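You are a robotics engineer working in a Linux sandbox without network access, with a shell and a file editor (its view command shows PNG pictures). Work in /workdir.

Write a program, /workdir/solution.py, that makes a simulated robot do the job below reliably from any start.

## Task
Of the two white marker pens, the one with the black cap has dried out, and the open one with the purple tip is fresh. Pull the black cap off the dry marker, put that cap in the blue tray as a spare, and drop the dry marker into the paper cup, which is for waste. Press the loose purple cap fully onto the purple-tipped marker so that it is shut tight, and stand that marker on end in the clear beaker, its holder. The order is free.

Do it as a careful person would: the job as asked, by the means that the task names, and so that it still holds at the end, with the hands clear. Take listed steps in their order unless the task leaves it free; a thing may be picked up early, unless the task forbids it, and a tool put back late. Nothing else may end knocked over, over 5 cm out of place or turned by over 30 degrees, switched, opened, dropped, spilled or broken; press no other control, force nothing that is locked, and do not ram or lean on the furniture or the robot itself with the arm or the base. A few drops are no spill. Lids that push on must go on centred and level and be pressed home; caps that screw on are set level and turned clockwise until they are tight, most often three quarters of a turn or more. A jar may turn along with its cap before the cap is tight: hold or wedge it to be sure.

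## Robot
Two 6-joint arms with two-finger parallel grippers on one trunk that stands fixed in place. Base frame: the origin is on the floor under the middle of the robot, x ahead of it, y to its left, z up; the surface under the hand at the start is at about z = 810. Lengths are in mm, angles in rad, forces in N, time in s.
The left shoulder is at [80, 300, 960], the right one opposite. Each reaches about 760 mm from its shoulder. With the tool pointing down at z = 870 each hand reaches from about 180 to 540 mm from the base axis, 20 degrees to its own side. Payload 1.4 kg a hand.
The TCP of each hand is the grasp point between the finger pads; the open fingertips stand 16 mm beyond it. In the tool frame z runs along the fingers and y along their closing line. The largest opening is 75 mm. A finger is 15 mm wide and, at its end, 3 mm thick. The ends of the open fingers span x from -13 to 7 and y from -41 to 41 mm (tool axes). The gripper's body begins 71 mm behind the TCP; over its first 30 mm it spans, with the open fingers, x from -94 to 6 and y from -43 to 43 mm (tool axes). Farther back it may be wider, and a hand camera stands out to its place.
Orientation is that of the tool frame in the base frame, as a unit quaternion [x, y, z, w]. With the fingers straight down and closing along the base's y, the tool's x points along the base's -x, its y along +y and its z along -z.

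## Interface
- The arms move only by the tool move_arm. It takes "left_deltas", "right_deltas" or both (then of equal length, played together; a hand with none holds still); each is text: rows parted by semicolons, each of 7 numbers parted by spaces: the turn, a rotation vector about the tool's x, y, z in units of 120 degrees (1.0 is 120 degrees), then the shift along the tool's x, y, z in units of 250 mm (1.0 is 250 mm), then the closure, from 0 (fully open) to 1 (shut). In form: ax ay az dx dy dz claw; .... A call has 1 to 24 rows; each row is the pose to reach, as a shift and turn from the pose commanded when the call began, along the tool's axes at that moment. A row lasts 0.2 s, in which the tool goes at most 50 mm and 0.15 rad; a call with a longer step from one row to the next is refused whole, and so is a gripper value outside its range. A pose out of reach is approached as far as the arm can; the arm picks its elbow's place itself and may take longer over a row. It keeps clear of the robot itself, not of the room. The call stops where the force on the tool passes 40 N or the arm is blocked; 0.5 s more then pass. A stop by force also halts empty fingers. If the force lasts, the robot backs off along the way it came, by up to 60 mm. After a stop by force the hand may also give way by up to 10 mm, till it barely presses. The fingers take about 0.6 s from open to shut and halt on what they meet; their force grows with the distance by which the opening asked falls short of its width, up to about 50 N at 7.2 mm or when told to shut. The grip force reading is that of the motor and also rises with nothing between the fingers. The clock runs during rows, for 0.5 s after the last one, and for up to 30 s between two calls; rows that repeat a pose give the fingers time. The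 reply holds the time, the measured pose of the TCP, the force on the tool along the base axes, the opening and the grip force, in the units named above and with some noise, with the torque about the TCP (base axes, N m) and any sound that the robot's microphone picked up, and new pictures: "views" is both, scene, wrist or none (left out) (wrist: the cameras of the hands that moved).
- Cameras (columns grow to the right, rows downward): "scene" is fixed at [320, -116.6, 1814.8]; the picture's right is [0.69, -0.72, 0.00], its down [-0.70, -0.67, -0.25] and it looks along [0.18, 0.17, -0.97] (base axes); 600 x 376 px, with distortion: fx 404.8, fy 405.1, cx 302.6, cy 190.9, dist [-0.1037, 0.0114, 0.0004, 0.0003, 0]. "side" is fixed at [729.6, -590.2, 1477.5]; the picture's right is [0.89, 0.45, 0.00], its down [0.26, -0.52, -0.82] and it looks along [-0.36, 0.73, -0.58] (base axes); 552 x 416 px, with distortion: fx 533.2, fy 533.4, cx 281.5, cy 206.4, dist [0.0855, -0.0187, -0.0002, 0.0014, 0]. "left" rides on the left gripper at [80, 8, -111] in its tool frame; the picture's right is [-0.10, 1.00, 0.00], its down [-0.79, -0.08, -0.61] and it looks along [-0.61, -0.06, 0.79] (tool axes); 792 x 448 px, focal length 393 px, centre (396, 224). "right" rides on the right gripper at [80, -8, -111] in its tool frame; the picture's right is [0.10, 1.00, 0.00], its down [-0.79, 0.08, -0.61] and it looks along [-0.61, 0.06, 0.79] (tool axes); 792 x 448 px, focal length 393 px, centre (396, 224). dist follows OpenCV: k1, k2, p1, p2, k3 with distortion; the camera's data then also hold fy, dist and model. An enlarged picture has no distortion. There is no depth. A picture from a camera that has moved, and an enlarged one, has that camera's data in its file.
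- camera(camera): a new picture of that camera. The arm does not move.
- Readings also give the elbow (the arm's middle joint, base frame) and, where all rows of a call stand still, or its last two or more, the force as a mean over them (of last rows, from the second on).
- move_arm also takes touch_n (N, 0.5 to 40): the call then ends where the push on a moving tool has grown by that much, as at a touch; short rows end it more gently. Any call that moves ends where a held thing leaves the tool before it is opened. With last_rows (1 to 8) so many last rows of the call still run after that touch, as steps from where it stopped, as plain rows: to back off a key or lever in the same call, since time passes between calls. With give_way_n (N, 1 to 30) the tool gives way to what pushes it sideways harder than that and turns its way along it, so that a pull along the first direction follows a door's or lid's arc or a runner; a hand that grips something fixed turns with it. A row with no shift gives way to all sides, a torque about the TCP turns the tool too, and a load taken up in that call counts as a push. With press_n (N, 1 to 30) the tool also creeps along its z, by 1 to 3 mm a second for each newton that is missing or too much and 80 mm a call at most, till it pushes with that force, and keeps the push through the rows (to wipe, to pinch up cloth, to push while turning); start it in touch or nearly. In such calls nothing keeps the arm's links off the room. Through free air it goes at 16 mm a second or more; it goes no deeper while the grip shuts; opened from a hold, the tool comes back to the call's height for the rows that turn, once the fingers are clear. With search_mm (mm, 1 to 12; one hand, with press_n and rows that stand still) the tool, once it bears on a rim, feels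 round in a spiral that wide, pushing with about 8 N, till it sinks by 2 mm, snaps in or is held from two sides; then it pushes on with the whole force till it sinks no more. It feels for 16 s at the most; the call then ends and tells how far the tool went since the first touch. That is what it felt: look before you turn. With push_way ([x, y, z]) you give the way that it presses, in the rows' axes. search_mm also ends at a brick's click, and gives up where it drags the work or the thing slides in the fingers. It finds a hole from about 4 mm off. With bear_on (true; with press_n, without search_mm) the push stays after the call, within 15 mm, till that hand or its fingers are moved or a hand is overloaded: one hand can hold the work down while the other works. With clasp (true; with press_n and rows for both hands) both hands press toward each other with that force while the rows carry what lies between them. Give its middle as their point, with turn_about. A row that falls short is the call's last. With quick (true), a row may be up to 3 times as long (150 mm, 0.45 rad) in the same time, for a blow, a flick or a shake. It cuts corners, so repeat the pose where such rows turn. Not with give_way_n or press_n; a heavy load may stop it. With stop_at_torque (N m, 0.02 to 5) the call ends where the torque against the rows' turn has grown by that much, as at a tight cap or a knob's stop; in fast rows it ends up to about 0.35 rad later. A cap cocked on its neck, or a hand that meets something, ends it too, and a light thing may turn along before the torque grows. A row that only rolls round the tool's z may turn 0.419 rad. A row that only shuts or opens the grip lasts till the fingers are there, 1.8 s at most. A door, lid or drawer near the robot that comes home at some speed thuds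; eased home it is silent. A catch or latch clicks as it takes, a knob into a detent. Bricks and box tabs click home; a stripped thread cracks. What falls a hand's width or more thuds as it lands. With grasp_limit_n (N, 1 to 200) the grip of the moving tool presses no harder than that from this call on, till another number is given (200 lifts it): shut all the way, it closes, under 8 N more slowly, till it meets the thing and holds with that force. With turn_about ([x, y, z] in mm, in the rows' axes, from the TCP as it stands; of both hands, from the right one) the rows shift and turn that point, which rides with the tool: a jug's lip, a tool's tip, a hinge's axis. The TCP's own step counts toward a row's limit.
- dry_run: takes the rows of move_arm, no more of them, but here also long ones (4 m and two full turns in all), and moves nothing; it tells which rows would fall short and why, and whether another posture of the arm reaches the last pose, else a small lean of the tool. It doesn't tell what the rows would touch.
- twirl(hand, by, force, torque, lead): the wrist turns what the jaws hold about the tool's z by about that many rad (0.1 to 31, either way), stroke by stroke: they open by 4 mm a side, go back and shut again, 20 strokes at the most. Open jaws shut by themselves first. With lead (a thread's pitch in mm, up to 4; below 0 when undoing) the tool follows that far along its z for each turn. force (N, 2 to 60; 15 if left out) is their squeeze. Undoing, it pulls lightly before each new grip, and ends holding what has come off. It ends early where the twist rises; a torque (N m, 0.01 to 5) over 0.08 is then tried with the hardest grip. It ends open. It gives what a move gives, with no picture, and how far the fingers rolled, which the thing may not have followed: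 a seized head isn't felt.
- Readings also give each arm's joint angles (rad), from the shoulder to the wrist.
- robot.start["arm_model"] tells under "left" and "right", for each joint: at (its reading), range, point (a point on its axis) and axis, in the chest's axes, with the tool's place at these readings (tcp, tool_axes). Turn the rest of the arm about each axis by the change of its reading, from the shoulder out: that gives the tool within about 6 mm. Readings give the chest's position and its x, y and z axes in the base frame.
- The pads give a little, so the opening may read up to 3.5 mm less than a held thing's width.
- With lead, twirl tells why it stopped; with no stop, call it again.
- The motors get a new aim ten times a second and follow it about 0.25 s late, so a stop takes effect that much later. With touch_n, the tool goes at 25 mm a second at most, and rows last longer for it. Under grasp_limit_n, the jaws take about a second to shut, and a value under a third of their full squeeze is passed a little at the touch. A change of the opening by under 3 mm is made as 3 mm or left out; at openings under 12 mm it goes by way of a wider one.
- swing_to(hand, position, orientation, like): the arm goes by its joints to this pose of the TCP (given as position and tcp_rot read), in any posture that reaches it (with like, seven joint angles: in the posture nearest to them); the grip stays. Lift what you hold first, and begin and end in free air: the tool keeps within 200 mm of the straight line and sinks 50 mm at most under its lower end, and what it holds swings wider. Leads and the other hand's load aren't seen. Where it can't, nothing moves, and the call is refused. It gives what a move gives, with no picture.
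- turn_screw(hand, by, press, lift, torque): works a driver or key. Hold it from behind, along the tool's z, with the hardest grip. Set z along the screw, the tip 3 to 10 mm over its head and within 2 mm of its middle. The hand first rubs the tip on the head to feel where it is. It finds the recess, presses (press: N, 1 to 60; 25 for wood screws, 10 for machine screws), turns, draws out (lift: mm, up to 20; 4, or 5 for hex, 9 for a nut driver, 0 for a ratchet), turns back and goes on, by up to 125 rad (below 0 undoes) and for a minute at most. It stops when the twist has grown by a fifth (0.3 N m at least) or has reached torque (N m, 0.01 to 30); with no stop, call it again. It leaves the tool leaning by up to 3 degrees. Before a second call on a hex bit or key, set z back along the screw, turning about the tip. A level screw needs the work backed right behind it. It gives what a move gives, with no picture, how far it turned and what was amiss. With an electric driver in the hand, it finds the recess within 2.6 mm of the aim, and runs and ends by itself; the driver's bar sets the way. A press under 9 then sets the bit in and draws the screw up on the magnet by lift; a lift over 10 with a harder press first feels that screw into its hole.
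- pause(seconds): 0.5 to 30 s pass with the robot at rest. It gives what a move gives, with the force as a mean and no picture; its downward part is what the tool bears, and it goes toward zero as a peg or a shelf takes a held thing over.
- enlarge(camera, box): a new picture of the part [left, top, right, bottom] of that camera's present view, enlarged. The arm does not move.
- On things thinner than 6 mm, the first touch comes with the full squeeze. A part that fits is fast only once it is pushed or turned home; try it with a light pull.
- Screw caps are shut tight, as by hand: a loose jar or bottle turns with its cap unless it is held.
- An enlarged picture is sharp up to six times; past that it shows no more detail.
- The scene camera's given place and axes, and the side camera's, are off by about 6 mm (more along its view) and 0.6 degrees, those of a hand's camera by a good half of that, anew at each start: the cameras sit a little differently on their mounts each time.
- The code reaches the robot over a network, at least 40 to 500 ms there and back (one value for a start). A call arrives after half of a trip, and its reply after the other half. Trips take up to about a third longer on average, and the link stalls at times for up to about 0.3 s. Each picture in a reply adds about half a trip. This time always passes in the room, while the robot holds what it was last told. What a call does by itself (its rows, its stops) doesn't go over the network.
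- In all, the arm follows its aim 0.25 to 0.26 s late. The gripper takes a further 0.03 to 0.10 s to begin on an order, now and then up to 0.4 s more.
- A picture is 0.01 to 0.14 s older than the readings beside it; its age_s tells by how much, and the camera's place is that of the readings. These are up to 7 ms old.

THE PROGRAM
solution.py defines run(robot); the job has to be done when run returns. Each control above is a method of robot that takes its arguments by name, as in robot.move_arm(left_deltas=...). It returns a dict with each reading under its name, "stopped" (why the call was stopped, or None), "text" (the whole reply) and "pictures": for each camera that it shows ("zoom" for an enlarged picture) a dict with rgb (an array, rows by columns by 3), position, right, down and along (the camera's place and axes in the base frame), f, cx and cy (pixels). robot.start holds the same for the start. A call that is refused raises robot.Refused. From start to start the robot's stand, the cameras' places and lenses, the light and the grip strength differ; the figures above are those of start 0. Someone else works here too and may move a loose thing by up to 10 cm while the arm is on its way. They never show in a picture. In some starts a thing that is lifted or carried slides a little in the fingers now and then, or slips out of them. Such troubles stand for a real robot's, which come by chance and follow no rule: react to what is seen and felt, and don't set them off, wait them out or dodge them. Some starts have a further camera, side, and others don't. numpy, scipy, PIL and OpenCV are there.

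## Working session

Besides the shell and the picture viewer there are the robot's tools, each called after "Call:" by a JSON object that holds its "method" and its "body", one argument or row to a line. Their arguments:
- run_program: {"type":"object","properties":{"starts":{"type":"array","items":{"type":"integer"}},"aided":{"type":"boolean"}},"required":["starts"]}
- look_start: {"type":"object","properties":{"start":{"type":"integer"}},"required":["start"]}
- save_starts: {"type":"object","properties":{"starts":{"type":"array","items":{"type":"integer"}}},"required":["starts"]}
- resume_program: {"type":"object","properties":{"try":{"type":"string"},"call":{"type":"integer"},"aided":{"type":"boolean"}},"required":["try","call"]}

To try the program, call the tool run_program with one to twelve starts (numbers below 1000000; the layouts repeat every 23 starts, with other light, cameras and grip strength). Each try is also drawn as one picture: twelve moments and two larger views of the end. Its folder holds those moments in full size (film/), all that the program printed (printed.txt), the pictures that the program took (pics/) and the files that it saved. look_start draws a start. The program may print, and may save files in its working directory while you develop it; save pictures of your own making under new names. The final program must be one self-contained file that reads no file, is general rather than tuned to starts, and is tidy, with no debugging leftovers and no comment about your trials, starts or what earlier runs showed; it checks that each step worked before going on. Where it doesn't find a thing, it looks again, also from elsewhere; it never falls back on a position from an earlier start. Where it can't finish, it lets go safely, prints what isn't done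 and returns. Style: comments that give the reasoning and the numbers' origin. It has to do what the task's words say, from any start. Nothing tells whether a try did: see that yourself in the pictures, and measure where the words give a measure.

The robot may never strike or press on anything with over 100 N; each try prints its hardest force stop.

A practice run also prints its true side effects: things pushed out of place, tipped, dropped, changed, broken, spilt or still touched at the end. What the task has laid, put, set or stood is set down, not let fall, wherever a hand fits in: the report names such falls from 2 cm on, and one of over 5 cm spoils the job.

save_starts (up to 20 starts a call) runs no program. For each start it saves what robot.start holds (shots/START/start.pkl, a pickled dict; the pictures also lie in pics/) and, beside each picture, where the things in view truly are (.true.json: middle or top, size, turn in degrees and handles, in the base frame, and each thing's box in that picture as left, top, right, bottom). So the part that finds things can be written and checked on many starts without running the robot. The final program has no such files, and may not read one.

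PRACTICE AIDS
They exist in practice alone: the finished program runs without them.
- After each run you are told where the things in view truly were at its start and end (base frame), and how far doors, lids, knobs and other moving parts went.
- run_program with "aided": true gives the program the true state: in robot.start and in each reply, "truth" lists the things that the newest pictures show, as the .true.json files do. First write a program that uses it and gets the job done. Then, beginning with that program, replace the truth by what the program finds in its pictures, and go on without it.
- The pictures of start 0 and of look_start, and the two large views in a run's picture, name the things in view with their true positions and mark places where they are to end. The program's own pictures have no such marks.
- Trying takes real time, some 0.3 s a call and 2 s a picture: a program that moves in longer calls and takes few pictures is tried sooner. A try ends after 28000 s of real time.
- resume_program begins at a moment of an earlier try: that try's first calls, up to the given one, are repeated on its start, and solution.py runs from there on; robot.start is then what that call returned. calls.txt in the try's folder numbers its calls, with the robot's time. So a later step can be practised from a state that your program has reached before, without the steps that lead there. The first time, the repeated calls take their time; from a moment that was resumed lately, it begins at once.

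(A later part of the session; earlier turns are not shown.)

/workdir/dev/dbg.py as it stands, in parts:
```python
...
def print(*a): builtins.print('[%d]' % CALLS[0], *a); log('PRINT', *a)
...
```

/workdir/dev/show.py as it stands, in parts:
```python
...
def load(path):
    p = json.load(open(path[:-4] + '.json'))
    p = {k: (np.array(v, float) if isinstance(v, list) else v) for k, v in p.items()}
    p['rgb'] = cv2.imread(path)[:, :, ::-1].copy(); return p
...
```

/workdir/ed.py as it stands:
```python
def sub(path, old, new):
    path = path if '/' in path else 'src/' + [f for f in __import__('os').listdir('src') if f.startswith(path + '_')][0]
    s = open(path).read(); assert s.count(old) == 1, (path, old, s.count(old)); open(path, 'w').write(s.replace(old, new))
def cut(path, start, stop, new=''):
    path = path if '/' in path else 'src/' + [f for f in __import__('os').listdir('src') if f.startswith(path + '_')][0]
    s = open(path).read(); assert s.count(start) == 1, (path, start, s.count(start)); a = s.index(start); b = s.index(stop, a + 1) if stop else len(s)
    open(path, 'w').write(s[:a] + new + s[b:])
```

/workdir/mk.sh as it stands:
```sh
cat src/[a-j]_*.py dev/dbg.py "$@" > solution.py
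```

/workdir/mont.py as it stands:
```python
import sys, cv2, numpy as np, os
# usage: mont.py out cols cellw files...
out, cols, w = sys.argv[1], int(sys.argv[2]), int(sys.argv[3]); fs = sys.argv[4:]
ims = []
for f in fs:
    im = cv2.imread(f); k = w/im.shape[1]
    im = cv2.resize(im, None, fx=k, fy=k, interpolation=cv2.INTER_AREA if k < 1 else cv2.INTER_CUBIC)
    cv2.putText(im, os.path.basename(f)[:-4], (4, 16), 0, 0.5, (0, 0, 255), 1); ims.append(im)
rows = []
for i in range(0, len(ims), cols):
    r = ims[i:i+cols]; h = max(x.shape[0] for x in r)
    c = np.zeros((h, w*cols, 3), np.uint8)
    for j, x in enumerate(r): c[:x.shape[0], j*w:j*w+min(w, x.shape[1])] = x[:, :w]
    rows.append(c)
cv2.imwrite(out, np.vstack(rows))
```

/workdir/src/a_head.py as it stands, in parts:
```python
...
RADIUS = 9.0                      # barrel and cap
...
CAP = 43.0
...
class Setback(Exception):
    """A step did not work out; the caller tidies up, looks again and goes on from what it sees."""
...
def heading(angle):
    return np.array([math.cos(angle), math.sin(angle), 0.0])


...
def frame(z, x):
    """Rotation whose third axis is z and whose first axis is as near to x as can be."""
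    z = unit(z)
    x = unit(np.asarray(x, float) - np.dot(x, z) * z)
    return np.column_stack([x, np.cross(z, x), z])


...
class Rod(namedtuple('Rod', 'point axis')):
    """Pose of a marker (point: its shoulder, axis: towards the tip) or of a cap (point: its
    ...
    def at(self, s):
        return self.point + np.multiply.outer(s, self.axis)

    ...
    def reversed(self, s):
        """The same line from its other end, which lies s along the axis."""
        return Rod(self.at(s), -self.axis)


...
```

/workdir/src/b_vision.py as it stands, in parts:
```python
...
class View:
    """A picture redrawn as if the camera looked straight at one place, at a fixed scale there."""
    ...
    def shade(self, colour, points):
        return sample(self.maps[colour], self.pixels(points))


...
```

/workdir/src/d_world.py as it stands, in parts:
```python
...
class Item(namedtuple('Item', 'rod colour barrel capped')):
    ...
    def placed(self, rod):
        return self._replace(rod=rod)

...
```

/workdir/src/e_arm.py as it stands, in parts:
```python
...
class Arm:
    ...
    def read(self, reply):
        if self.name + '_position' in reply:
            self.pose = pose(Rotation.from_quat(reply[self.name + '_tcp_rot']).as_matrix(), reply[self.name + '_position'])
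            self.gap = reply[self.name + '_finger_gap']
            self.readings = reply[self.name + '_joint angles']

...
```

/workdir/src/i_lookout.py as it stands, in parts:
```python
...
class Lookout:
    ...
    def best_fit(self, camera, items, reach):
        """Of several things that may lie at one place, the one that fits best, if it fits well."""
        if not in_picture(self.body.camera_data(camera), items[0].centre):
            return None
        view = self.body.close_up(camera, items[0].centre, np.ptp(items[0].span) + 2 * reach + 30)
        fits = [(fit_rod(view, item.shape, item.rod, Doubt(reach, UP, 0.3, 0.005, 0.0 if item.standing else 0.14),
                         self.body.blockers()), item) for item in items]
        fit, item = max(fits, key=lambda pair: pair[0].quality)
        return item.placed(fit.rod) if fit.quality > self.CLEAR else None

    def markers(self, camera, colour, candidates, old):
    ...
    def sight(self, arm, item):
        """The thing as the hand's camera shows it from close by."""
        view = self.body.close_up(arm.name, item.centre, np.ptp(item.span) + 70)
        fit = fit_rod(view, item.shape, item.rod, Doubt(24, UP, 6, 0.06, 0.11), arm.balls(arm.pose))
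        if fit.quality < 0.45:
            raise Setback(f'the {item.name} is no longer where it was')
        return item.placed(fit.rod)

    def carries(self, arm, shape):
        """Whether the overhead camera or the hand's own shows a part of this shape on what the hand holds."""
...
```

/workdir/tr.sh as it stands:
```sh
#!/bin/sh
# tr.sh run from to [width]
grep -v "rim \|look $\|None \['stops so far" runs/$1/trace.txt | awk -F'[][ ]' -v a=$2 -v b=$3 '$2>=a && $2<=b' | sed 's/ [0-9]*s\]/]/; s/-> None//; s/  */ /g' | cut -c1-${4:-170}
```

```bash
cd /workdir && cat > dev/t_ends.py <<'E'
import pickle, sys, glob
exec(''.join(open(f).read() for f in sorted(glob.glob('src/[a-d]_*.py'))))
ims = []
for turn, lean, pic, rod in pickle.load(open('runs/018_start2/ends.pkl', 'rb')):
    rod = Rod(*rod); v = View(pic, rod.at(CAP / 2), 64, 5.0); ims.append(np.clip(v.rgb * 1.5, 0, 255).astype(np.uint8))
cv2.imwrite('v/e.png', np.hstack(ims)[:, :, ::-1])
E
python dev/t_ends.py; ls runs/018_start2/*.png; python mont.py v/m.png 1 1280 v/e.png
```

```text
runs/018_start2/film.png
runs/018_start2/fit000.png
runs/018_start2/fit001.png
runs/018_start2/fit002.png
runs/018_start2/fit003.png
runs/018_start2/fit004.png
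runs/018_start2/fit005.png
runs/018_start2/fit006.png
runs/018_start2/fit007.png
runs/018_start2/fit008.png
runs/018_start2/fit009.png
runs/018_start2/fit010.png
runs/018_start2/fit011.png
```

```bash
cd /workdir && python - <<'E'
import cv2, numpy as np, glob
a = cv2.imread('v/e.png')
fs = sorted(glob.glob('runs/018_start2/pics/*zoom.png')); print([f[-12:] for f in fs])
b = [cv2.resize(cv2.imread('runs/018_start2/fit%03d.png' % k), (320, 320)) for k in (6, 7)]
z = cv2.imread([f for f in fs][-9]); z = cv2.resize(z, (640, 400))[40:360]
cv2.imwrite('v/m.png', np.vstack([a, np.hstack(b + [z])]))
E
```

```text
['008_zoom.png', '009_zoom.png', '010_zoom.png', '011_zoom.png', '013_zoom.png', '019_zoom.png', '020_zoom.png', '021_zoom.png', '025_zoom.png', '045_zoom.png', '046_zoom.png', '047_zoom.png', '048_zoom.png', '050_zoom.png', '055_zoom.png', '056_zoom.png', '060_zoom.png', '061_zoom.png', '070_zoom.png', '071_zoom.png', '076_zoom.png', '077_zoom.png']
```

View /workdir/v/m.png

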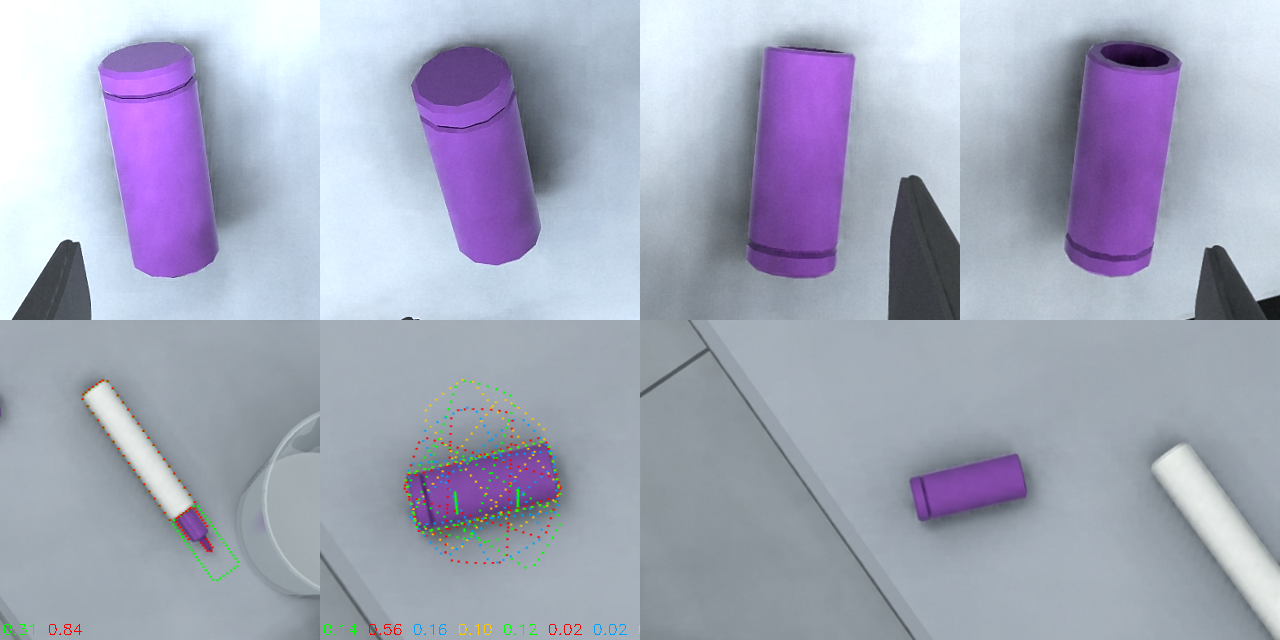

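```bash
cd /workdir && cat >> src/b_vision.py <<'E'
def right_way_round(view, rod):
    """A cap's Rod, reversed if need be: a dark groove runs round a cap 4.5 mm from its shut end."""
    def groove(rod):
        arc = RADIUS * np.array([heading(a) for a in np.linspace(-0.7, 0.7, 7)]) @ frame(rod.axis, view.eye - rod.point).T
        profile = view.shade('white', rod.at(np.arange(CAP - 8.5, CAP - 0.9, 0.25))[:, None] + arc).mean(1)
        return (np.minimum(profile[:-12], profile[12:]) - profile[6:-6]).max()

    return max(rod, rod.reversed(CAP), key=groove)


E
python - <<'E'
from ed import *
sub('i', '''        return item.placed(fit.rod) if fit.quality > self.CLEAR else None
''', '''        if fit.quality < self.CLEAR:
            return None
        return item.placed(right_way_round(view, fit.rod) if item.name == 'purple cap' and not item.standing else fit.rod)
''')
sub('i', '''            raise Setback(f'the {item.name} is no longer where it was')
''', '''            raise Setback(f'the {item.name} is no longer where it was')
        if item.name == 'purple cap' and not item.standing and right_way_round(view, fit.rod).axis @ item.rod.axis < 0:
            raise Setback('the purple cap lies the other way round')
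''')
E
cat > dev/t_ends.py <<'E'
import pickle, sys, glob, json
src = ''.join(open(f).read() for f in sorted(glob.glob('src/[a-d]_*.py')))
exec(src.replace("    return max(rod, rod.reversed(CAP), key=groove)", "    return groove(rod), groove(rod.reversed(CAP))"))
for turn, lean, pic, rod in pickle.load(open('runs/018_start2/ends.pkl', 'rb')):
    rod = Rod(*rod); print(right_way_round(View(pic, rod.at(CAP / 2), 113), rod))
d = json.load(open('runs/018_start2/pics/050_zoom.json')); print(d.keys())
pic = {k: (np.array(v) if isinstance(v, list) else v) for k, v in d.items()}; pic['rgb'] = cv2.imread('runs/018_start2/pics/050_zoom.png')[:, :, ::-1]
E
python dev/t_ends.py; tail -5 src/b_vision.py | cat -A | tail -3; head -c 600 runs/018_start2/pics/050_zoom.json
```

```text
(np.float32(0.30350924), np.float32(-0.0025997162))
(np.float32(0.20723104), np.float32(-0.003358841))
(np.float32(0.2451725), np.float32(-0.003642559))
(np.float32(0.244668), np.float32(-0.010027409))
dict_keys(['position', 'right', 'down', 'along', 'f', 'cx', 'cy', 'age_s'])
    return max(rod, rod.reversed(CAP), key=groove)$
$
$
{"position": [293.3, -131.0, 1821.7], "right": [0.8137, -0.5813, 0.0], "down": [-0.5655, -0.7915, -0.2317], "along": [0.1347, 0.1885, -0.9728], "f": 2473.2, "cx": 327.6, "cy": 7.6, "age_s": 0.091}
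```

```bash
cd /workdir && sh mk.sh && python -c "import ast;ast.parse(open('solution.py').read())"
```

```text
(no output)
```

Call:
{"method": "run_program", "body": {
  "starts": [4,5,6,7,8,9]
}}

```text
start 4: the program ran to its end; ended at 855 s after 576 calls; force stops 0; side effects: board marker on the floor; board marker/cap on the floor; picture: runs/019_start4/film.png
truly, at the start (base frame, mm): marker middle [420.0, 111.0, 819.0], turned 0.0 degrees; paper cup middle [570.0, 60.0, 866.0], turned 0.0 degrees; marker middle [450.0, -139.0, 819.0], turned 0.0 degrees; beaker middle [510.0, -220.0, 875.0], turned 0.0 degrees; parts tray middle [500.0, 380.0, 845.0], turned 90.0 degrees; first desk left drawer middle [492.0, 320.0, 691.0], slid to 0.0 (shut 0.0, open 320.0); first desk right drawer middle [492.0, -280.0, 691.0], slid to 0.0 (shut 0.0, open 320.0); experiment module middle [540.0, -440.0, 860.0], turned 0.0 degrees; marker cap middle [420.0, 58.0, 819.0], turned 0.0 degrees; marker cap middle [410.0, 20.0, 831.0], turned 0.0 degrees; first power console voltage knob middle [701.0, 280.0, 925.0], turned to -0.0 degrees (shut 0.0, open 228.0); first power console direct voltage knob middle [701.0, -330.0, 930.0], turned to 0.0 degrees (shut 0.0, open 240.0); first power console direct current switch middle [705.0, -230.0, 910.0], turned to -7.0 degrees (shut -7.0, open 7.0); first power console start button middle [705.0, 472.0, 890.0], slid to -0.0 (shut 0.0, open 3.0)
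truly, at the end (base frame, mm): marker middle [360.0, -63.0, 9.0], turned -85.0 degrees; paper cup middle [570.0, 60.0, 866.0], turned 0.0 degrees; marker middle [510.0, -236.0, 872.0], turned 36.0 degrees; beaker middle [510.0, -220.0, 875.0], turned 0.0 degrees; parts tray middle [500.0, 380.0, 845.0], turned 90.0 degrees; experiment module middle [540.0, -440.0, 860.0], turned 0.0 degrees; fuse holder middle [409.0, -397.0, 680.0], turned -90.0 degrees; marker cap middle [498.0, -250.0, 922.0], turned -17.0 degrees
truly, parts that move: first desk left drawer slides from 0 (shut) to 320 (open) mm: 0 at the start, 0 to 0 on the way, 0 at the end; first desk right drawer slides from 0 (shut) to 320 (open) mm: 0 at the start, 0 to 0 on the way, 0 at the end; first power console voltage knob turns from 0 (shut) to 228 (open) degrees: -0 at the start, -0 to -0 on the way, -0 at the end; first power console direct voltage knob turns from 0 (shut) to 240 (open) degrees: 0 at the start, 0 to 0 on the way, 0 at the end; first power console direct current switch turns from -7 (shut) to 7 (open) degrees: -7 at the start, -7 to -7 on the way, -7 at the end; first power console start button slides from 0 (shut) to 3 (open) mm: -0 at the start, -0 to -0 on the way, -0 at the end; first resistance box tens knob turns from 0 (shut) to 270 (open) degrees: 0 at the start, 0 to 0 on the way, 0 at the end; first resistance box hundreds knob turns from 0 (shut) to 270 (open) degrees: 270 at the start, 270 to 270 on the way, 270 at the end
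[161] Setback: the black marker slipped out of the fingers
[221] Setback: not found: black marker
[292] Setback: the fingers missed the black marker
[330] Setback: no way to take the black cap
[366] Setback: no way to take the black cap
[426] Setback: no way to take the black cap
[484] Setback: no way to take the black cap
[516] Setback: no way to take the black cap
[576] Setback: no way to take the black cap
[576] The purple marker is in the beaker.
[576] NOT DONE: the black cap is not in the tray.
[576] NOT DONE: the black marker is not in the cup.

start 5: the program ran to its end; ended at 364 s after 271 calls; force stops 0; side effects: none; picture: runs/019_start5/film.png
truly, at the start (base frame, mm): marker middle [420.0, 161.0, 819.0], turned 0.0 degrees; paper cup middle [570.0, 110.0, 866.0], turned 0.0 degrees; marker middle [450.0, -89.0, 819.0], turned 0.0 degrees; beaker middle [510.0, -170.0, 875.0], turned 0.0 degrees; experiment module middle [540.0, -390.0, 860.0], turned 0.0 degrees; first desk right drawer middle [492.0, -230.0, 691.0], slid to 0.0 (shut 0.0, open 320.0); marker cap middle [420.0, 108.0, 819.0], turned 0.0 degrees; parts tray middle [500.0, 430.0, 845.0], turned 90.0 degrees; marker cap middle [410.0, 70.0, 831.0], turned 0.0 degrees; first desk left drawer middle [492.0, 370.0, 691.0], slid to 0.0 (shut 0.0, open 320.0); first power console direct voltage knob middle [701.0, -280.0, 930.0], turned to 0.0 degrees (shut 0.0, open 240.0); first power console direct current switch middle [705.0, -180.0, 910.0], turned to -7.0 degrees (shut -7.0, open 7.0); first power console voltage knob middle [701.0, 330.0, 925.0], turned to -0.0 degrees (shut 0.0, open 228.0)
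truly, at the end (base frame, mm): marker middle [568.0, 110.0, 867.0], turned -14.0 degrees; paper cup middle [571.0, 111.0, 866.0], turned 0.0 degrees; marker middle [517.0, -170.0, 873.0], turned -33.0 degrees; beaker middle [510.0, -170.0, 875.0], turned 0.0 degrees; parts tray middle [500.0, 430.0, 845.0], turned 90.0 degrees; marker cap middle [507.0, 432.0, 823.0], turned 88.0 degrees; experiment module middle [540.0, -390.0, 860.0], turned 0.0 degrees; first desk left drawer middle [492.0, 370.0, 691.0], slid to 0.0 (shut 0.0, open 320.0)
truly, parts that move: first desk right drawer slides from 0 (shut) to 320 (open) mm: 0 at the start, 0 to 0 on the way, 0 at the end; first desk left drawer slides from 0 (shut) to 320 (open) mm: 0 at the start, 0 to 0 on the way, 0 at the end; first power console direct voltage knob turns from 0 (shut) to 240 (open) degrees: 0 at the start, 0 to 0 on the way, 0 at the end; first power console direct current switch turns from -7 (shut) to 7 (open) degrees: -7 at the start, -7 to -7 on the way, -7 at the end; first power console voltage knob turns from 0 (shut) to 228 (open) degrees: -0 at the start, -0 to -0 on the way, -0 at the end; first voltmeter input switch turns from -7 (shut) to 7 (open) degrees: -7 at the start, -7 to -7 on the way, -7 at the end; first milliammeter input switch turns from -7 (shut) to 7 (open) degrees: -7 at the start, -7 to -7 on the way, -7 at the end; first delay timer delay knob turns from 0 (shut) to 140 (open) degrees: 0 at the start, 0 to 0 on the way, 0 at the end
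[189] Setback: a hand is held back by something
[271] The purple marker is in the beaker.
[271] The black cap is in the tray.
[271] The black marker is in the cup.

start 6: the program ran to its end; ended at 349 s after 282 calls; force stops 0; side effects: none; picture: runs/019_start6/film.png
truly, at the start (base frame, mm): marker middle [470.0, 161.0, 819.0], turned 0.0 degrees; paper cup middle [620.0, 110.0, 866.0], turned 0.0 degrees; marker middle [500.0, -89.0, 819.0], turned 0.0 degrees; beaker middle [560.0, -170.0, 875.0], turned 0.0 degrees; parts tray middle [550.0, 430.0, 845.0], turned 90.0 degrees; experiment module middle [590.0, -390.0, 860.0], turned 0.0 degrees; marker cap middle [470.0, 108.0, 819.0], turned 0.0 degrees; marker cap middle [460.0, 70.0, 831.0], turned 0.0 degrees; first desk right drawer middle [542.0, -230.0, 691.0], slid to 0.0 (shut 0.0, open 320.0); first desk left drawer middle [542.0, 370.0, 691.0], slid to 0.0 (shut 0.0, open 320.0); first power console direct voltage knob middle [751.0, -280.0, 930.0], turned to 0.0 degrees (shut 0.0, open 240.0); first power console voltage knob middle [751.0, 330.0, 925.0], turned to -0.0 degrees (shut 0.0, open 228.0); first power console direct current switch middle [755.0, -180.0, 910.0], turned to -7.0 degrees (shut -7.0, open 7.0); first power console start button middle [755.0, 522.0, 890.0], slid to -0.0 (shut 0.0, open 3.0)
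truly, at the end (base frame, mm): marker middle [631.0, 103.0, 871.0], turned -51.0 degrees; paper cup middle [617.0, 105.0, 866.0], turned 2.0 degrees; marker middle [564.0, -163.0, 873.0], turned -74.0 degrees; beaker middle [560.0, -170.0, 875.0], turned 0.0 degrees; parts tray middle [550.0, 430.0, 845.0], turned 90.0 degrees; marker cap middle [553.0, 431.0, 823.0], turned 93.0 degrees; experiment module middle [590.0, -390.0, 860.0], turned 0.0 degrees
truly, parts that move: first desk right drawer slides from 0 (shut) to 320 (open) mm: 0 at the start, 0 to 0 on the way, 0 at the end; first desk left drawer slides from 0 (shut) to 320 (open) mm: 0 at the start, 0 to 0 on the way, 0 at the end; first power console direct voltage knob turns from 0 (shut) to 240 (open) degrees: 0 at the start, 0 to 0 on the way, 0 at the end; first power console voltage knob turns from 0 (shut) to 228 (open) degrees: -0 at the start, -0 to -0 on the way, -0 at the end; first power console direct current switch turns from -7 (shut) to 7 (open) degrees: -7 at the start, -7 to -7 on the way, -7 at the end; first power console start button slides from 0 (shut) to 3 (open) mm: -0 at the start, -0 to -0 on the way, -0 at the end; first milliammeter input switch turns from -7 (shut) to 7 (open) degrees: -7 at the start, -7 to -7 on the way, -7 at the end; first voltmeter input switch turns from -7 (shut) to 7 (open) degrees: -7 at the start, -7 to -7 on the way, -7 at the end
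[282] The purple marker is in the beaker.
[282] The black cap is in the tray.
[282] The black marker is in the cup.

start 7: the program ran to its end; ended at 307 s after 231 calls; force stops 0; side effects: none; picture: runs/019_start7/film.png
truly, at the start (base frame, mm): marker middle [420.0, 111.0, 819.0], turned 0.0 degrees; paper cup middle [570.0, 60.0, 866.0], turned 0.0 degrees; marker middle [450.0, -139.0, 819.0], turned 0.0 degrees; beaker middle [510.0, -220.0, 875.0], turned 0.0 degrees; parts tray middle [500.0, 380.0, 845.0], turned 90.0 degrees; first desk right drawer middle [492.0, -280.0, 691.0], slid to 0.0 (shut 0.0, open 320.0); first desk left drawer middle [492.0, 320.0, 691.0], slid to 0.0 (shut 0.0, open 320.0); experiment module middle [540.0, -440.0, 860.0], turned 0.0 degrees; marker cap middle [420.0, 58.0, 819.0], turned 0.0 degrees; marker cap middle [410.0, 20.0, 831.0], turned 0.0 degrees; first power console direct voltage knob middle [701.0, -330.0, 930.0], turned to 0.0 degrees (shut 0.0, open 240.0); first power console voltage knob middle [701.0, 280.0, 925.0], turned to -0.0 degrees (shut 0.0, open 228.0); first power console direct current switch middle [705.0, -230.0, 910.0], turned to -7.0 degrees (shut -7.0, open 7.0); first power console start button middle [705.0, 472.0, 890.0], slid to -0.0 (shut 0.0, open 3.0)
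truly, at the end (base frame, mm): marker middle [575.0, 78.0, 873.0], turned -36.0 degrees; paper cup middle [567.0, 59.0, 866.0], turned -1.0 degrees; marker middle [499.0, -225.0, 871.0], turned 62.0 degrees; beaker middle [510.0, -220.0, 875.0], turned 0.0 degrees; marker cap middle [490.0, 390.0, 823.0], turned -3.0 degrees; parts tray middle [500.0, 380.0, 845.0], turned 90.0 degrees; experiment module middle [540.0, -440.0, 860.0], turned 0.0 degrees; fuse holder middle [409.0, -397.0, 680.0], turned -90.0 degrees; marker cap middle [490.0, -244.0, 920.0], turned 6.0 degrees
truly, parts that move: first desk right drawer slides from 0 (shut) to 320 (open) mm: 0 at the start, 0 to 0 on the way, 0 at the end; first desk left drawer slides from 0 (shut) to 320 (open) mm: 0 at the start, 0 to 0 on the way, 0 at the end; first power console direct voltage knob turns from 0 (shut) to 240 (open) degrees: 0 at the start, 0 to 0 on the way, 0 at the end; first power console voltage knob turns from 0 (shut) to 228 (open) degrees: -0 at the start, -0 to -0 on the way, -0 at the end; first power console direct current switch turns from -7 (shut) to 7 (open) degrees: -7 at the start, -7 to -7 on the way, -7 at the end; first power console start button slides from 0 (shut) to 3 (open) mm: -0 at the start, -0 to -0 on the way, -0 at the end; first resistance box hundreds knob turns from 0 (shut) to 270 (open) degrees: 270 at the start, 270 to 270 on the way, 270 at the end; first contactor module stop button slides from 0 (shut) to 3 (open) mm: -0 at the start, -0 to -0 on the way, -0 at the end
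[231] The purple marker is in the beaker.
[231] The black cap is in the tray.
[231] The black marker is in the cup.

start 8: the program ran to its end; ended at 457 s after 269 calls; force stops 0; side effects: none; picture: runs/019_start8/film.png
truly, at the start (base frame, mm): marker middle [420.0, 161.0, 819.0], turned 0.0 degrees; paper cup middle [570.0, 110.0, 866.0], turned 0.0 degrees; marker middle [450.0, -89.0, 819.0], turned 0.0 degrees; beaker middle [510.0, -170.0, 875.0], turned 0.0 degrees; experiment module middle [540.0, -390.0, 860.0], turned 0.0 degrees; first desk right drawer middle [492.0, -230.0, 691.0], slid to 0.0 (shut 0.0, open 320.0); marker cap middle [420.0, 108.0, 819.0], turned 0.0 degrees; parts tray middle [500.0, 430.0, 845.0], turned 90.0 degrees; marker cap middle [410.0, 70.0, 831.0], turned 0.0 degrees; first desk left drawer middle [492.0, 370.0, 691.0], slid to 0.0 (shut 0.0, open 320.0); first power console direct voltage knob middle [701.0, -280.0, 930.0], turned to 0.0 degrees (shut 0.0, open 240.0); first power console direct current switch middle [705.0, -180.0, 910.0], turned to -7.0 degrees (shut -7.0, open 7.0); first power console voltage knob middle [701.0, 330.0, 925.0], turned to -0.0 degrees (shut 0.0, open 228.0)
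truly, at the end (base frame, mm): marker middle [422.0, 160.0, 819.0], turned 4.0 degrees; paper cup middle [570.0, 110.0, 866.0], turned 0.0 degrees; marker middle [504.0, -169.0, 873.0], turned 3.0 degrees; beaker middle [510.0, -170.0, 875.0], turned 0.0 degrees; parts tray middle [500.0, 430.0, 845.0], turned 90.0 degrees; experiment module middle [540.0, -390.0, 860.0], turned 0.0 degrees; fuse holder middle [409.0, -347.0, 680.0], turned -90.0 degrees; first desk left drawer middle [492.0, 370.0, 691.0], slid to 0.0 (shut 0.0, open 320.0)
truly, parts that move: first desk right drawer slides from 0 (shut) to 320 (open) mm: 0 at the start, 0 to 0 on the way, 0 at the end; first desk left drawer slides from 0 (shut) to 320 (open) mm: 0 at the start, 0 to 0 on the way, 0 at the end; first power console direct voltage knob turns from 0 (shut) to 240 (open) degrees: 0 at the start, 0 to 0 on the way, 0 at the end; first power console direct current switch turns from -7 (shut) to 7 (open) degrees: -7 at the start, -7 to -7 on the way, -7 at the end; first power console voltage knob turns from 0 (shut) to 228 (open) degrees: -0 at the start, -0 to -0 on the way, -0 at the end; first voltmeter input switch turns from -7 (shut) to 7 (open) degrees: -7 at the start, -7 to -7 on the way, -7 at the end; first milliammeter input switch turns from -7 (shut) to 7 (open) degrees: -7 at the start, -7 to -7 on the way, -7 at the end; first delay timer delay knob turns from 0 (shut) to 140 (open) degrees: 0 at the start, 0 to 0 on the way, 0 at the end
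[90] Setback: the right camera does not show marker and cap clearly
[101] Setback: the right camera does not show marker and cap clearly
[110] Setback: the right camera does not show marker and cap clearly
[121] Setback: the right camera does not show marker and cap clearly
[132] Setback: the right camera does not show marker and cap clearly
[142] Setback: the right camera does not show marker and cap clearly
[153] Setback: the right camera does not show marker and cap clearly
[165] Setback: the right camera does not show marker and cap clearly
[175] Setback: the right camera does not show marker and cap clearly
[186] Setback: the right camera does not show marker and cap clearly
[269] The purple marker is in the beaker.
[269] NOT DONE: the black cap is not in the tray.
[269] NOT DONE: the black marker is not in the cup.

start 9: the program ran to its end; ended at 393 s after 244 calls; force stops 0; side effects: none; picture: runs/019_start9/film.png
truly, at the start (base frame, mm): marker middle [470.0, 161.0, 819.0], turned 0.0 degrees; paper cup middle [620.0, 110.0, 866.0], turned 0.0 degrees; marker middle [500.0, -89.0, 819.0], turned 0.0 degrees; beaker middle [560.0, -170.0, 875.0], turned 0.0 degrees; parts tray middle [550.0, 430.0, 845.0], turned 90.0 degrees; experiment module middle [590.0, -390.0, 860.0], turned 0.0 degrees; marker cap middle [470.0, 108.0, 819.0], turned 0.0 degrees; marker cap middle [460.0, 70.0, 831.0], turned 0.0 degrees; first desk right drawer middle [542.0, -230.0, 691.0], slid to 0.0 (shut 0.0, open 320.0); first desk left drawer middle [542.0, 370.0, 691.0], slid to 0.0 (shut 0.0, open 320.0); first power console direct voltage knob middle [751.0, -280.0, 930.0], turned to 0.0 degrees (shut 0.0, open 240.0); first power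 console voltage knob middle [751.0, 330.0, 925.0], turned to -0.0 degrees (shut 0.0, open 228.0); first power console direct current switch middle [755.0, -180.0, 910.0], turned to -7.0 degrees (shut -7.0, open 7.0); first power console start button middle [755.0, 522.0, 890.0], slid to -0.0 (shut 0.0, open 3.0)
truly, at the end (base frame, mm): marker middle [634.0, 117.0, 872.0], turned -33.0 degrees; paper cup middle [619.0, 110.0, 866.0], turned 0.0 degrees; marker middle [574.0, -162.0, 873.0], turned -38.0 degrees; beaker middle [560.0, -170.0, 875.0], turned 0.0 degrees; parts tray middle [550.0, 430.0, 845.0], turned 90.0 degrees; marker cap middle [545.0, 423.0, 823.0], turned 90.0 degrees; fuse holder middle [459.0, -347.0, 680.0], turned -90.0 degrees; experiment module middle [590.0, -390.0, 860.0], turned 0.0 degrees
truly, parts that move: first desk right drawer slides from 0 (shut) to 320 (open) mm: 0 at the start, 0 to 0 on the way, 0 at the end; first desk left drawer slides from 0 (shut) to 320 (open) mm: 0 at the start, 0 to 0 on the way, 0 at the end; first power console direct voltage knob turns from 0 (shut) to 240 (open) degrees: 0 at the start, 0 to 0 on the way, 0 at the end; first power console voltage knob turns from 0 (shut) to 228 (open) degrees: -0 at the start, -0 to -0 on the way, -0 at the end; first power console direct current switch turns from -7 (shut) to 7 (open) degrees: -7 at the start, -7 to -7 on the way, -7 at the end; first power console start button slides from 0 (shut) to 3 (open) mm: -0 at the start, -0 to -0 on the way, -0 at the end; first milliammeter input switch turns from -7 (shut) to 7 (open) degrees: -7 at the start, -7 to -7 on the way, -7 at the end; first voltmeter input switch turns from -7 (shut) to 7 (open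) degrees: -7 at the start, -7 to -7 on the way, -7 at the end
[219] Setback: no way to take the black cap
[224] Setback: no way to take the black cap
[229] Setback: no way to take the black cap
[234] Setback: no way to take the black cap
[239] Setback: no way to take the black cap
[244] Setback: no way to take the black cap
[244] The purple marker is in the beaker.
[244] NOT DONE: the black cap is not in the tray.
[244] The black marker is in the cup.
```

```bash
cd /workdir; ./tr.sh 019_start4 140 163 200; echo; ./tr.sh 019_start8 52 103 230; echo; ./tr.sh 019_start9 205 220 300; echo; ./tr.sh 019_start5 180 192; cat runs/019_start4/calls.txt | sed -n 150,163p | tr '\n' ';'; ls runs/019_start4/film
```

```text
[140] travel left T[418.5 50.1 877. ] z[ 0. -0. -1.] x[-0. 1. 0.] off 2.5
[144] sight left black marker+ [418.5 74.1 819. ] [ 0. -1. 0.] -> black marker+ [418.9 67.6 807.9] [ 0.04 -1. 0.01] fit#18
[144] recalibrate [ 1.38 -6.5 -10.8 ] 
[146] sight left black marker+ [418.9 67.6 819. ] [ 0.04 -1. 0. ] -> black marker+ [417.5 67.2 808.9] [ 0.04 -1. 0.01] fit#19
[146] recalibrate [-1.37 -0.36 -9.9 ] 
[153] lower left 15 [419.5 41.9 828.5] lag [ 2.57 -1.03 13.37] F [ 1.9 -2.2 4.5]
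[154] grip left 0 16.8 [423.1 41.4 828.2]
[154] recalibrate [-0.01 4.58 -0. ] 
[158] /look cup:[567.9 54.1 922. ] beaker:[ 510.9 -228.9 940. ] tray:[498. 373. 880.] [ 91. 132.] fit#20
[158] take_barrel left -1
[158] plan_insertion right black marker [59.8 0. 38.3] [0.87 0. 0.5 ] cup -> [11: T[ 564.7 53.6 1045.4] z[ 0.85 0.14 -0.5 ] x[-0.49 -0.08 -0.87] .. T[564.7 53.6 935.4] z[ 0.85 0.14 -0.5 ] x[-0.49 -0.0
[158] plan_meeting right black marker [59.8 0. 38.3] [0.87 0. 0.5 ] left black cap [24. 0. 8.] [-1. 0. 0.] [417.73 10. 810. ] -1 -> right:T[381.9 -46.4 976.5] z[ 0.96 0.15 -0.23] x[-0.19 0.96 -0.19] l
[160] TEXT stopped in row 7 (left hand): the held thing left the tool; the commanded pose is now the measured one ['heard: thud, thud, thud, thud', 'stopped in row 7 (left hand): the held thing left t
[161] travel left T[412.9 41.5 957.1] z[ 0.21 -0.35 -0.91] x[-0.31 -0.91 0.28] !! the black marker slipped out of the fingers
[161] /take_barrel !! the black marker slipped out of the fingers
[161] PRINT Setback: the black marker slipped out of the fingers
[161] recover 

[52] /look purple marker:purple marker [449.8 -92. 819. ] [-0.01 -1. 0. ] black marker:black marker+ [429.7 156.2 819. ] [-0. -1. -0.] cup:[570.1 136.3 922. ] beaker:[ 509.1 -143.7 940. ] tray:[509. 460. 880.] [ 87. 129.] fit#18
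[52] plan_grasps purple marker [449.8 -92. 819. ] [-0.01 -1. 0. ] [1: left .. left] [3: -68 .. -42] -> [12: grasp(left turn 180 lean 38 s -68 o 42) .. grasp(left turn 180 lean 45 s -55 o 32)] 
[52] pick purple marker [449.8 -92. 819. ] [-0.01 -1. 0. ] grasp(left turn 180 lean 38 s -68 o 42)
[52] stand_by right
[53] travel right T[ 391.1 -150. 925. ] z[ 0.46 0.61 -0.64] x[-0.39 -0.51 -0.77] off 2.2
[56] travel left T[450.3 -14.1 877.9] z[-0. -0.62 -0.79] x[ 0.01 0.79 -0.62] off 1.8
[60] sight left purple marker [449.8 -92. 819. ] [-0.01 -1. 0. ] -> purple marker [ 447. -125.9 818.4] [-0.03 -1. -0.01] fit#18
[60] recalibrate [ -1.17 -33.93 -0.15] 
[68] sight left purple marker [ 447. -125.9 819. ] [-0.03 -1. 0. ] -> purple marker [ 449.7 -123.8 819.8] [-0.03 -1. -0.01] fit#19
[68] recalibrate [2.5 2.12 1.23] 
[76] lower left 15 [453. -45.8 828.2] lag [ 1.27 -1.38 11.56] F [ 1.5 -0.2 4. ]
[77] grip left 0 16.4 [451.8 -46.9 828. ]
[77] recalibrate [-0.66 15.91 0. ] 
[81] /look black marker:black marker+ [430.4 140.3 819. ] [-0. -1. -0.] cup:[570.8 120.4 922. ] beaker:[ 509.8 -158.6 940. ] tray:[509. 444. 880.] [130. 87.] fit#20
[81] bring_together left right
[81] plan_meeting left purple marker [-55.8 0. 55. ] [-0.79 0. 0.62] right purple cap [10.7 -0. 34.6] [-0.5 0. -0.87] [416.12 10. 810. ] 1 -> left:T[421.5 100.8 973.7] z[ 0.33 -0.83 -0.46] x[ 0.36 0.56 -0.75] right:T[410.1 -10.3 9
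[81] stand_by right
[83] travel left T[425.9 153. 956.9] z[ 0.33 -0.83 -0.46] x[ 0.36 0.56 -0.75] off 1.3
[86] travel right T[410.1 -10.3 996.2] z[0.47 0.88 0.02] x[-0.66 0.37 -0.65] off 2.7
[86] shut False
[87] measure !! the right camera does not show marker and cap clearly
[87] untangle 
[88] drive 57.17 0 -> 58.70 aside [-2.3 -0.9 -3.4] ang 0.2 F [-0.6 -0.9 -2.7] [ 0.2 -0.1 1.9]
[89] drive 57.17 0 -> 58.70 aside [-2.3 -0.9 -3.4] ang 0.2 F [-1.1 -1.2 -2.2] [ 0.4 -0.3 2.5]
[90] drive 57.17 0 -> 58.67 aside [-2.3 -0.9 -3.3] ang 0.2 F [-1.3 -1.1 -2.1] [ 0. -0.6 1.6]
[90] /shut !! the right camera does not show marker and cap clearly
[90] PRINT Setback: the right camera does not show marker and cap clearly
[90] recover 
[93] /look black marker:black marker+ [430.4 140.3 819. ] [-0. -1. -0.] tray:[509. 444. 880.] [130. 87.] cup:[570.8 120.4 922. ] beaker:[ 510.8 -160.6 940. ] fit#21
[93] bring_together left right
[93] plan_meeting left purple marker [-55.8 0. 55. ] [-0.79 0. 0.62] right purple cap [10.7 -0. 34.6] [-0.5 0. -0.87] [416.12 10. 810. ] 1 -> left:T[420.1 105.7 974.2] z[ 0.47 -0.79 -0.39] x[ 0.43 0.6 -0.68] right:T[413.6 -5.7 996
[93] stand_by right
[94] travel right T[ 391.1 -150. 890. ] z[ 0.7 0.32 -0.64] x[-0.59 -0.27 -0.77] off 2.3
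[96] travel left T[422.8 158.3 958.3] z[ 0.47 -0.79 -0.39] x[ 0.43 0.6 -0.68] off 1.2
[97] travel right T[413.6 -5.7 996.3] z[0.46 0.89 0.02] x[-0.7 0.37 -0.61] off 2.1
[97] shut False
[98] measure !! the right camera does not show marker and cap clearly
[98] untangle 
[99] drive 56.94 0 -> 56.74 aside [ 0.9 -0. 0. ] ang 0.5 F [3.4 0.6 0.4] [-4.3 -0.4 1.4]
[100] drive 56.94 0 -> 56.74 aside [ 0.9 -0. 0. ] ang 0.5 F [3.2 0.5 0.4] [-2.7 -1.8 2.3]
[101] drive 56.94 0 -> 56.74 aside [ 0.9 -0. 0. ] ang 0.5 F [3.5 0.1 0.7] [-3.5 -1.3 1.3]
[101] /shut !! the right camera does not show marker and cap clearly
[101] PRINT Setback: the right camera does not show marker and cap clearly
[101] recover 
[103] /look black marker:black marker+ [430.4 140.3 819. ] [-0. -1. -0.] tray:[509. 444. 880.] [130. 87.] beaker:[ 510.8 -160.6 940. ] cup:[570.8 120.4 922. ] fit#22
[103] bring_together left right
[103] plan_meeting left purple marker [-55.8 0. 55. ] [-0.79 0. 0.62] right purple cap [10.7 -0. 34.6] [-0.5 0. -0.87] [416.12 10. 810. ] 1 -> left:T[452.5 32.1 991.3] z[ 0.39 -0.81 -0.43] x[ 0.6 0.58 -0.55] right:T[ 424.3 -77.3 1
[103] stand_by right

[214] /review cup:[619.2 107.3 922. ] beaker:[ 561.2 -170.7 940. ] tray:[558. 425. 880.] [127. 85.] black cap:black cap [796.4 82.8 819. ] [0. 1. 0.] fit#26
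[219] /look cup:[619.2 106.3 922. ] beaker:[ 561.2 -170.7 940. ] tray:[558. 425. 880.] [127. 85.] black cap:black cap [796.5 82.8 819. ] [0. 1. 0.] fit#27
[219] plan_grasps black cap [796.5 82.8 819. ] [0. 1. 0.] [1: left .. left] [1: 21.50 .. 21.50] -> 
[219] plan_grasps black cap [796.5 82.8 819. ] [0. 1. 0.] [1: right .. right] [1: 21.50 .. 21.50] -> 
[219] relocate black cap [796.5 82.8 819. ] [0. 1. 0.]
[219] plan_grasps black cap [796.5 82.8 819. ] [0. 1. 0.] [1: 21.50 .. 21.50] -> 
[219] /relocate !! no way to take the black cap
[219] PRINT Setback: no way to take the black cap
[219] recover 

[188] grip right 32 32.0 [ 397.9 -11.7 1022.4]
[189] /take_barrel !! a hand is held back by something
[189] PRINT Setback: a hand is held back by something
[189] recover 
[192] /look cup:[573. 104.4 922. ] beaker:[ 510. -176.6 940. ] tray:[510. 430. 880.] [129. 88.] fit#21
[192] take_barrel left -1
[192] plan_insertion right black marker [59.8 0. 38.3] [0.87 0. 0.5 ] cup -> [11: T[ 570.4 102.4 1045.4] z[ 0.68 0.54 -0.5 ] x[-0.39 -0.31 -0.87] .. T[570.4 102.4 935.4] 
[192] plan_meeting right black marker [59.8 0. 38.3] [0.87 0. 0.5 ] left black cap [24. 0. 8.1] [-1. 0. 0.] [415.65 10. 810. ] -1 -> right:T[419.5 -14. 982.2] z[ 0.99 -0.
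150 194.4 s move_arm;151 195.3 s move_arm;152 196.3 s move_arm;153 197.3 s move_arm;154 198.8 s move_arm;155 200.4 s move_arm;156 200.5 s camera;157 200.6 s enlarge;158 200.7 s enlarge;159 207.3 s move_arm;160 209.5 s move_arm;161 210.3 s swing_to;162 210.3 s camera;163 210.4 s enlarge;00_0s.png
01_52s.png
02_126s.png
03_223s.png
04_348s.png
05_419s.png
06_467s.png
07_573s.png
08_687s.png
09_752s.png
10_763s.png
11_855s.png
```

View /workdir/runs/019_start4/film.png

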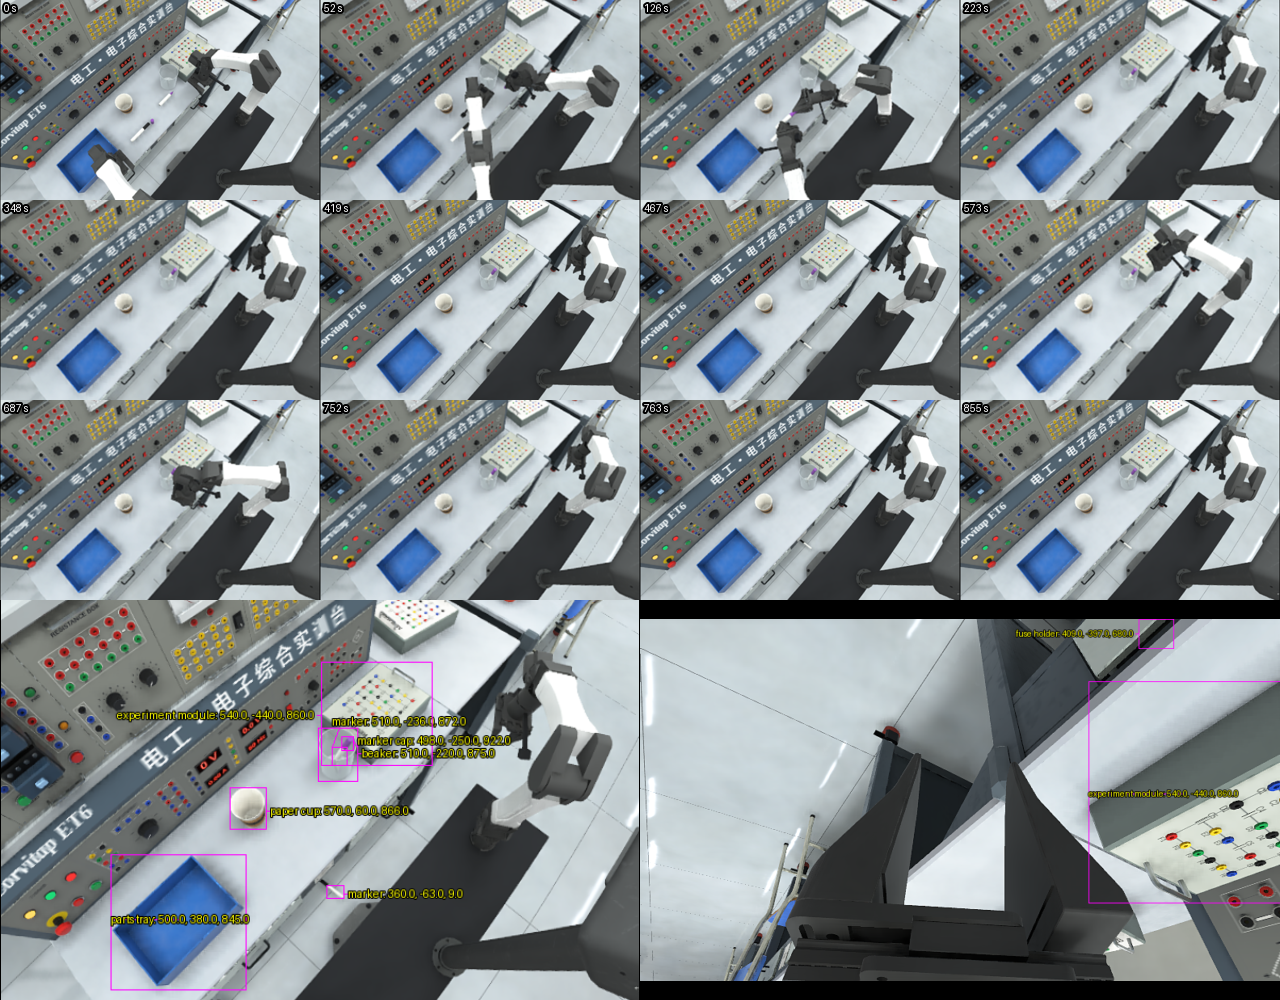

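```bash
cd /workdir && ./tr.sh 019_start8 0 51 260; ./tr.sh 019_start5 172 188;  python mont.py v/m.png 5 320 runs/019_start8/fit0{00,01,02,03,04,05,06,15,16,20,21,22}.png runs/019_start9/fit025.png runs/019_start5/fit019.png runs/019_start5/fit020.png
```

```text
[2] travel left T[179.9 507.9 975. ] z[ 0.09 0.15 -0.98] x[-0.49 -0.85 -0.17] off 1.1
[4] travel right T[ 179.9 -507.7 975. ] z[ 0.09 -0.15 -0.98] x[-0.49 0.85 -0.17] off 0.4
[34] /look cup:[566. 113. 922.] beaker:[ 505. -166. 940.] tray:[506. 436. 880.] [ 87. 129.] purple marker:purple marker [ 445.7 -115.3 819. ] [-0.01 -1. 0. ] purple cap:purple cap [406.8 74.2 810. ] [-0. 0. 1.] black marker:black marker+ [425.6 132.9 819. ] [-
[34] plan_grasps purple cap [406.8 74.2 810. ] [-0. 0. 1.] [1: right .. right] [1: 29 .. 29] -> [62: grasp(right turn 225 lean 30 s 22 o 42) .. grasp(right turn 150 lean 40 s 22 o 32)] 
[34] plan_grasps purple marker [ 445.7 -115.3 819. ] [-0.01 -1. 0. ] [1: left .. left] [3: -68 .. -42] -> [12: grasp(left turn 180 lean 38 s -68 o 42) .. grasp(left turn 180 lean 45 s -55 o 32)] 
[34] pick purple cap [406.8 74.2 810. ] [-0. 0. 1.] grasp(right turn 225 lean 30 s 22 o 42)
[34] stand_by left
[37] travel right T[401.1 68.6 895.3] z[ 0.35 0.35 -0.87] x[-0.61 -0.61 -0.5 ] off 1.9
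[41] sight right purple cap [406.8 74.2 810. ] [-0. 0. 1.] -> purple cap [414.3 100.5 816.9] [ 0.02 -0.01 1. ] fit#16
[41] recalibrate [ 8.04 26.14 6.9 ] 
[45] sight right purple cap [414.9 100.4 810. ] [-0. 0. 1.] -> purple cap [410.2 97.8 817.2] [ 0.04 -0.01 1. ] fit#17
[45] recalibrate [-3.89 -2.83 7.17] 
[48] grip right 0 16.4 [404.5 92.5 845. ]
[48] recalibrate [0. 0. 0.] 
[172] travel left T[445.6 64.8 973.4] z[ 0.56 -0.47 -0.68] x[-0.43 -0.87 0.25] off 2.9
[175] travel right T[ 386. -63.3 1000.3] z[ 0.99 0.06 -0.09] x[-0.08 0.97 -0.23] off 0.4
[188] grip right 32 32.0 [ 397.9 -11.7 1022.4]
```

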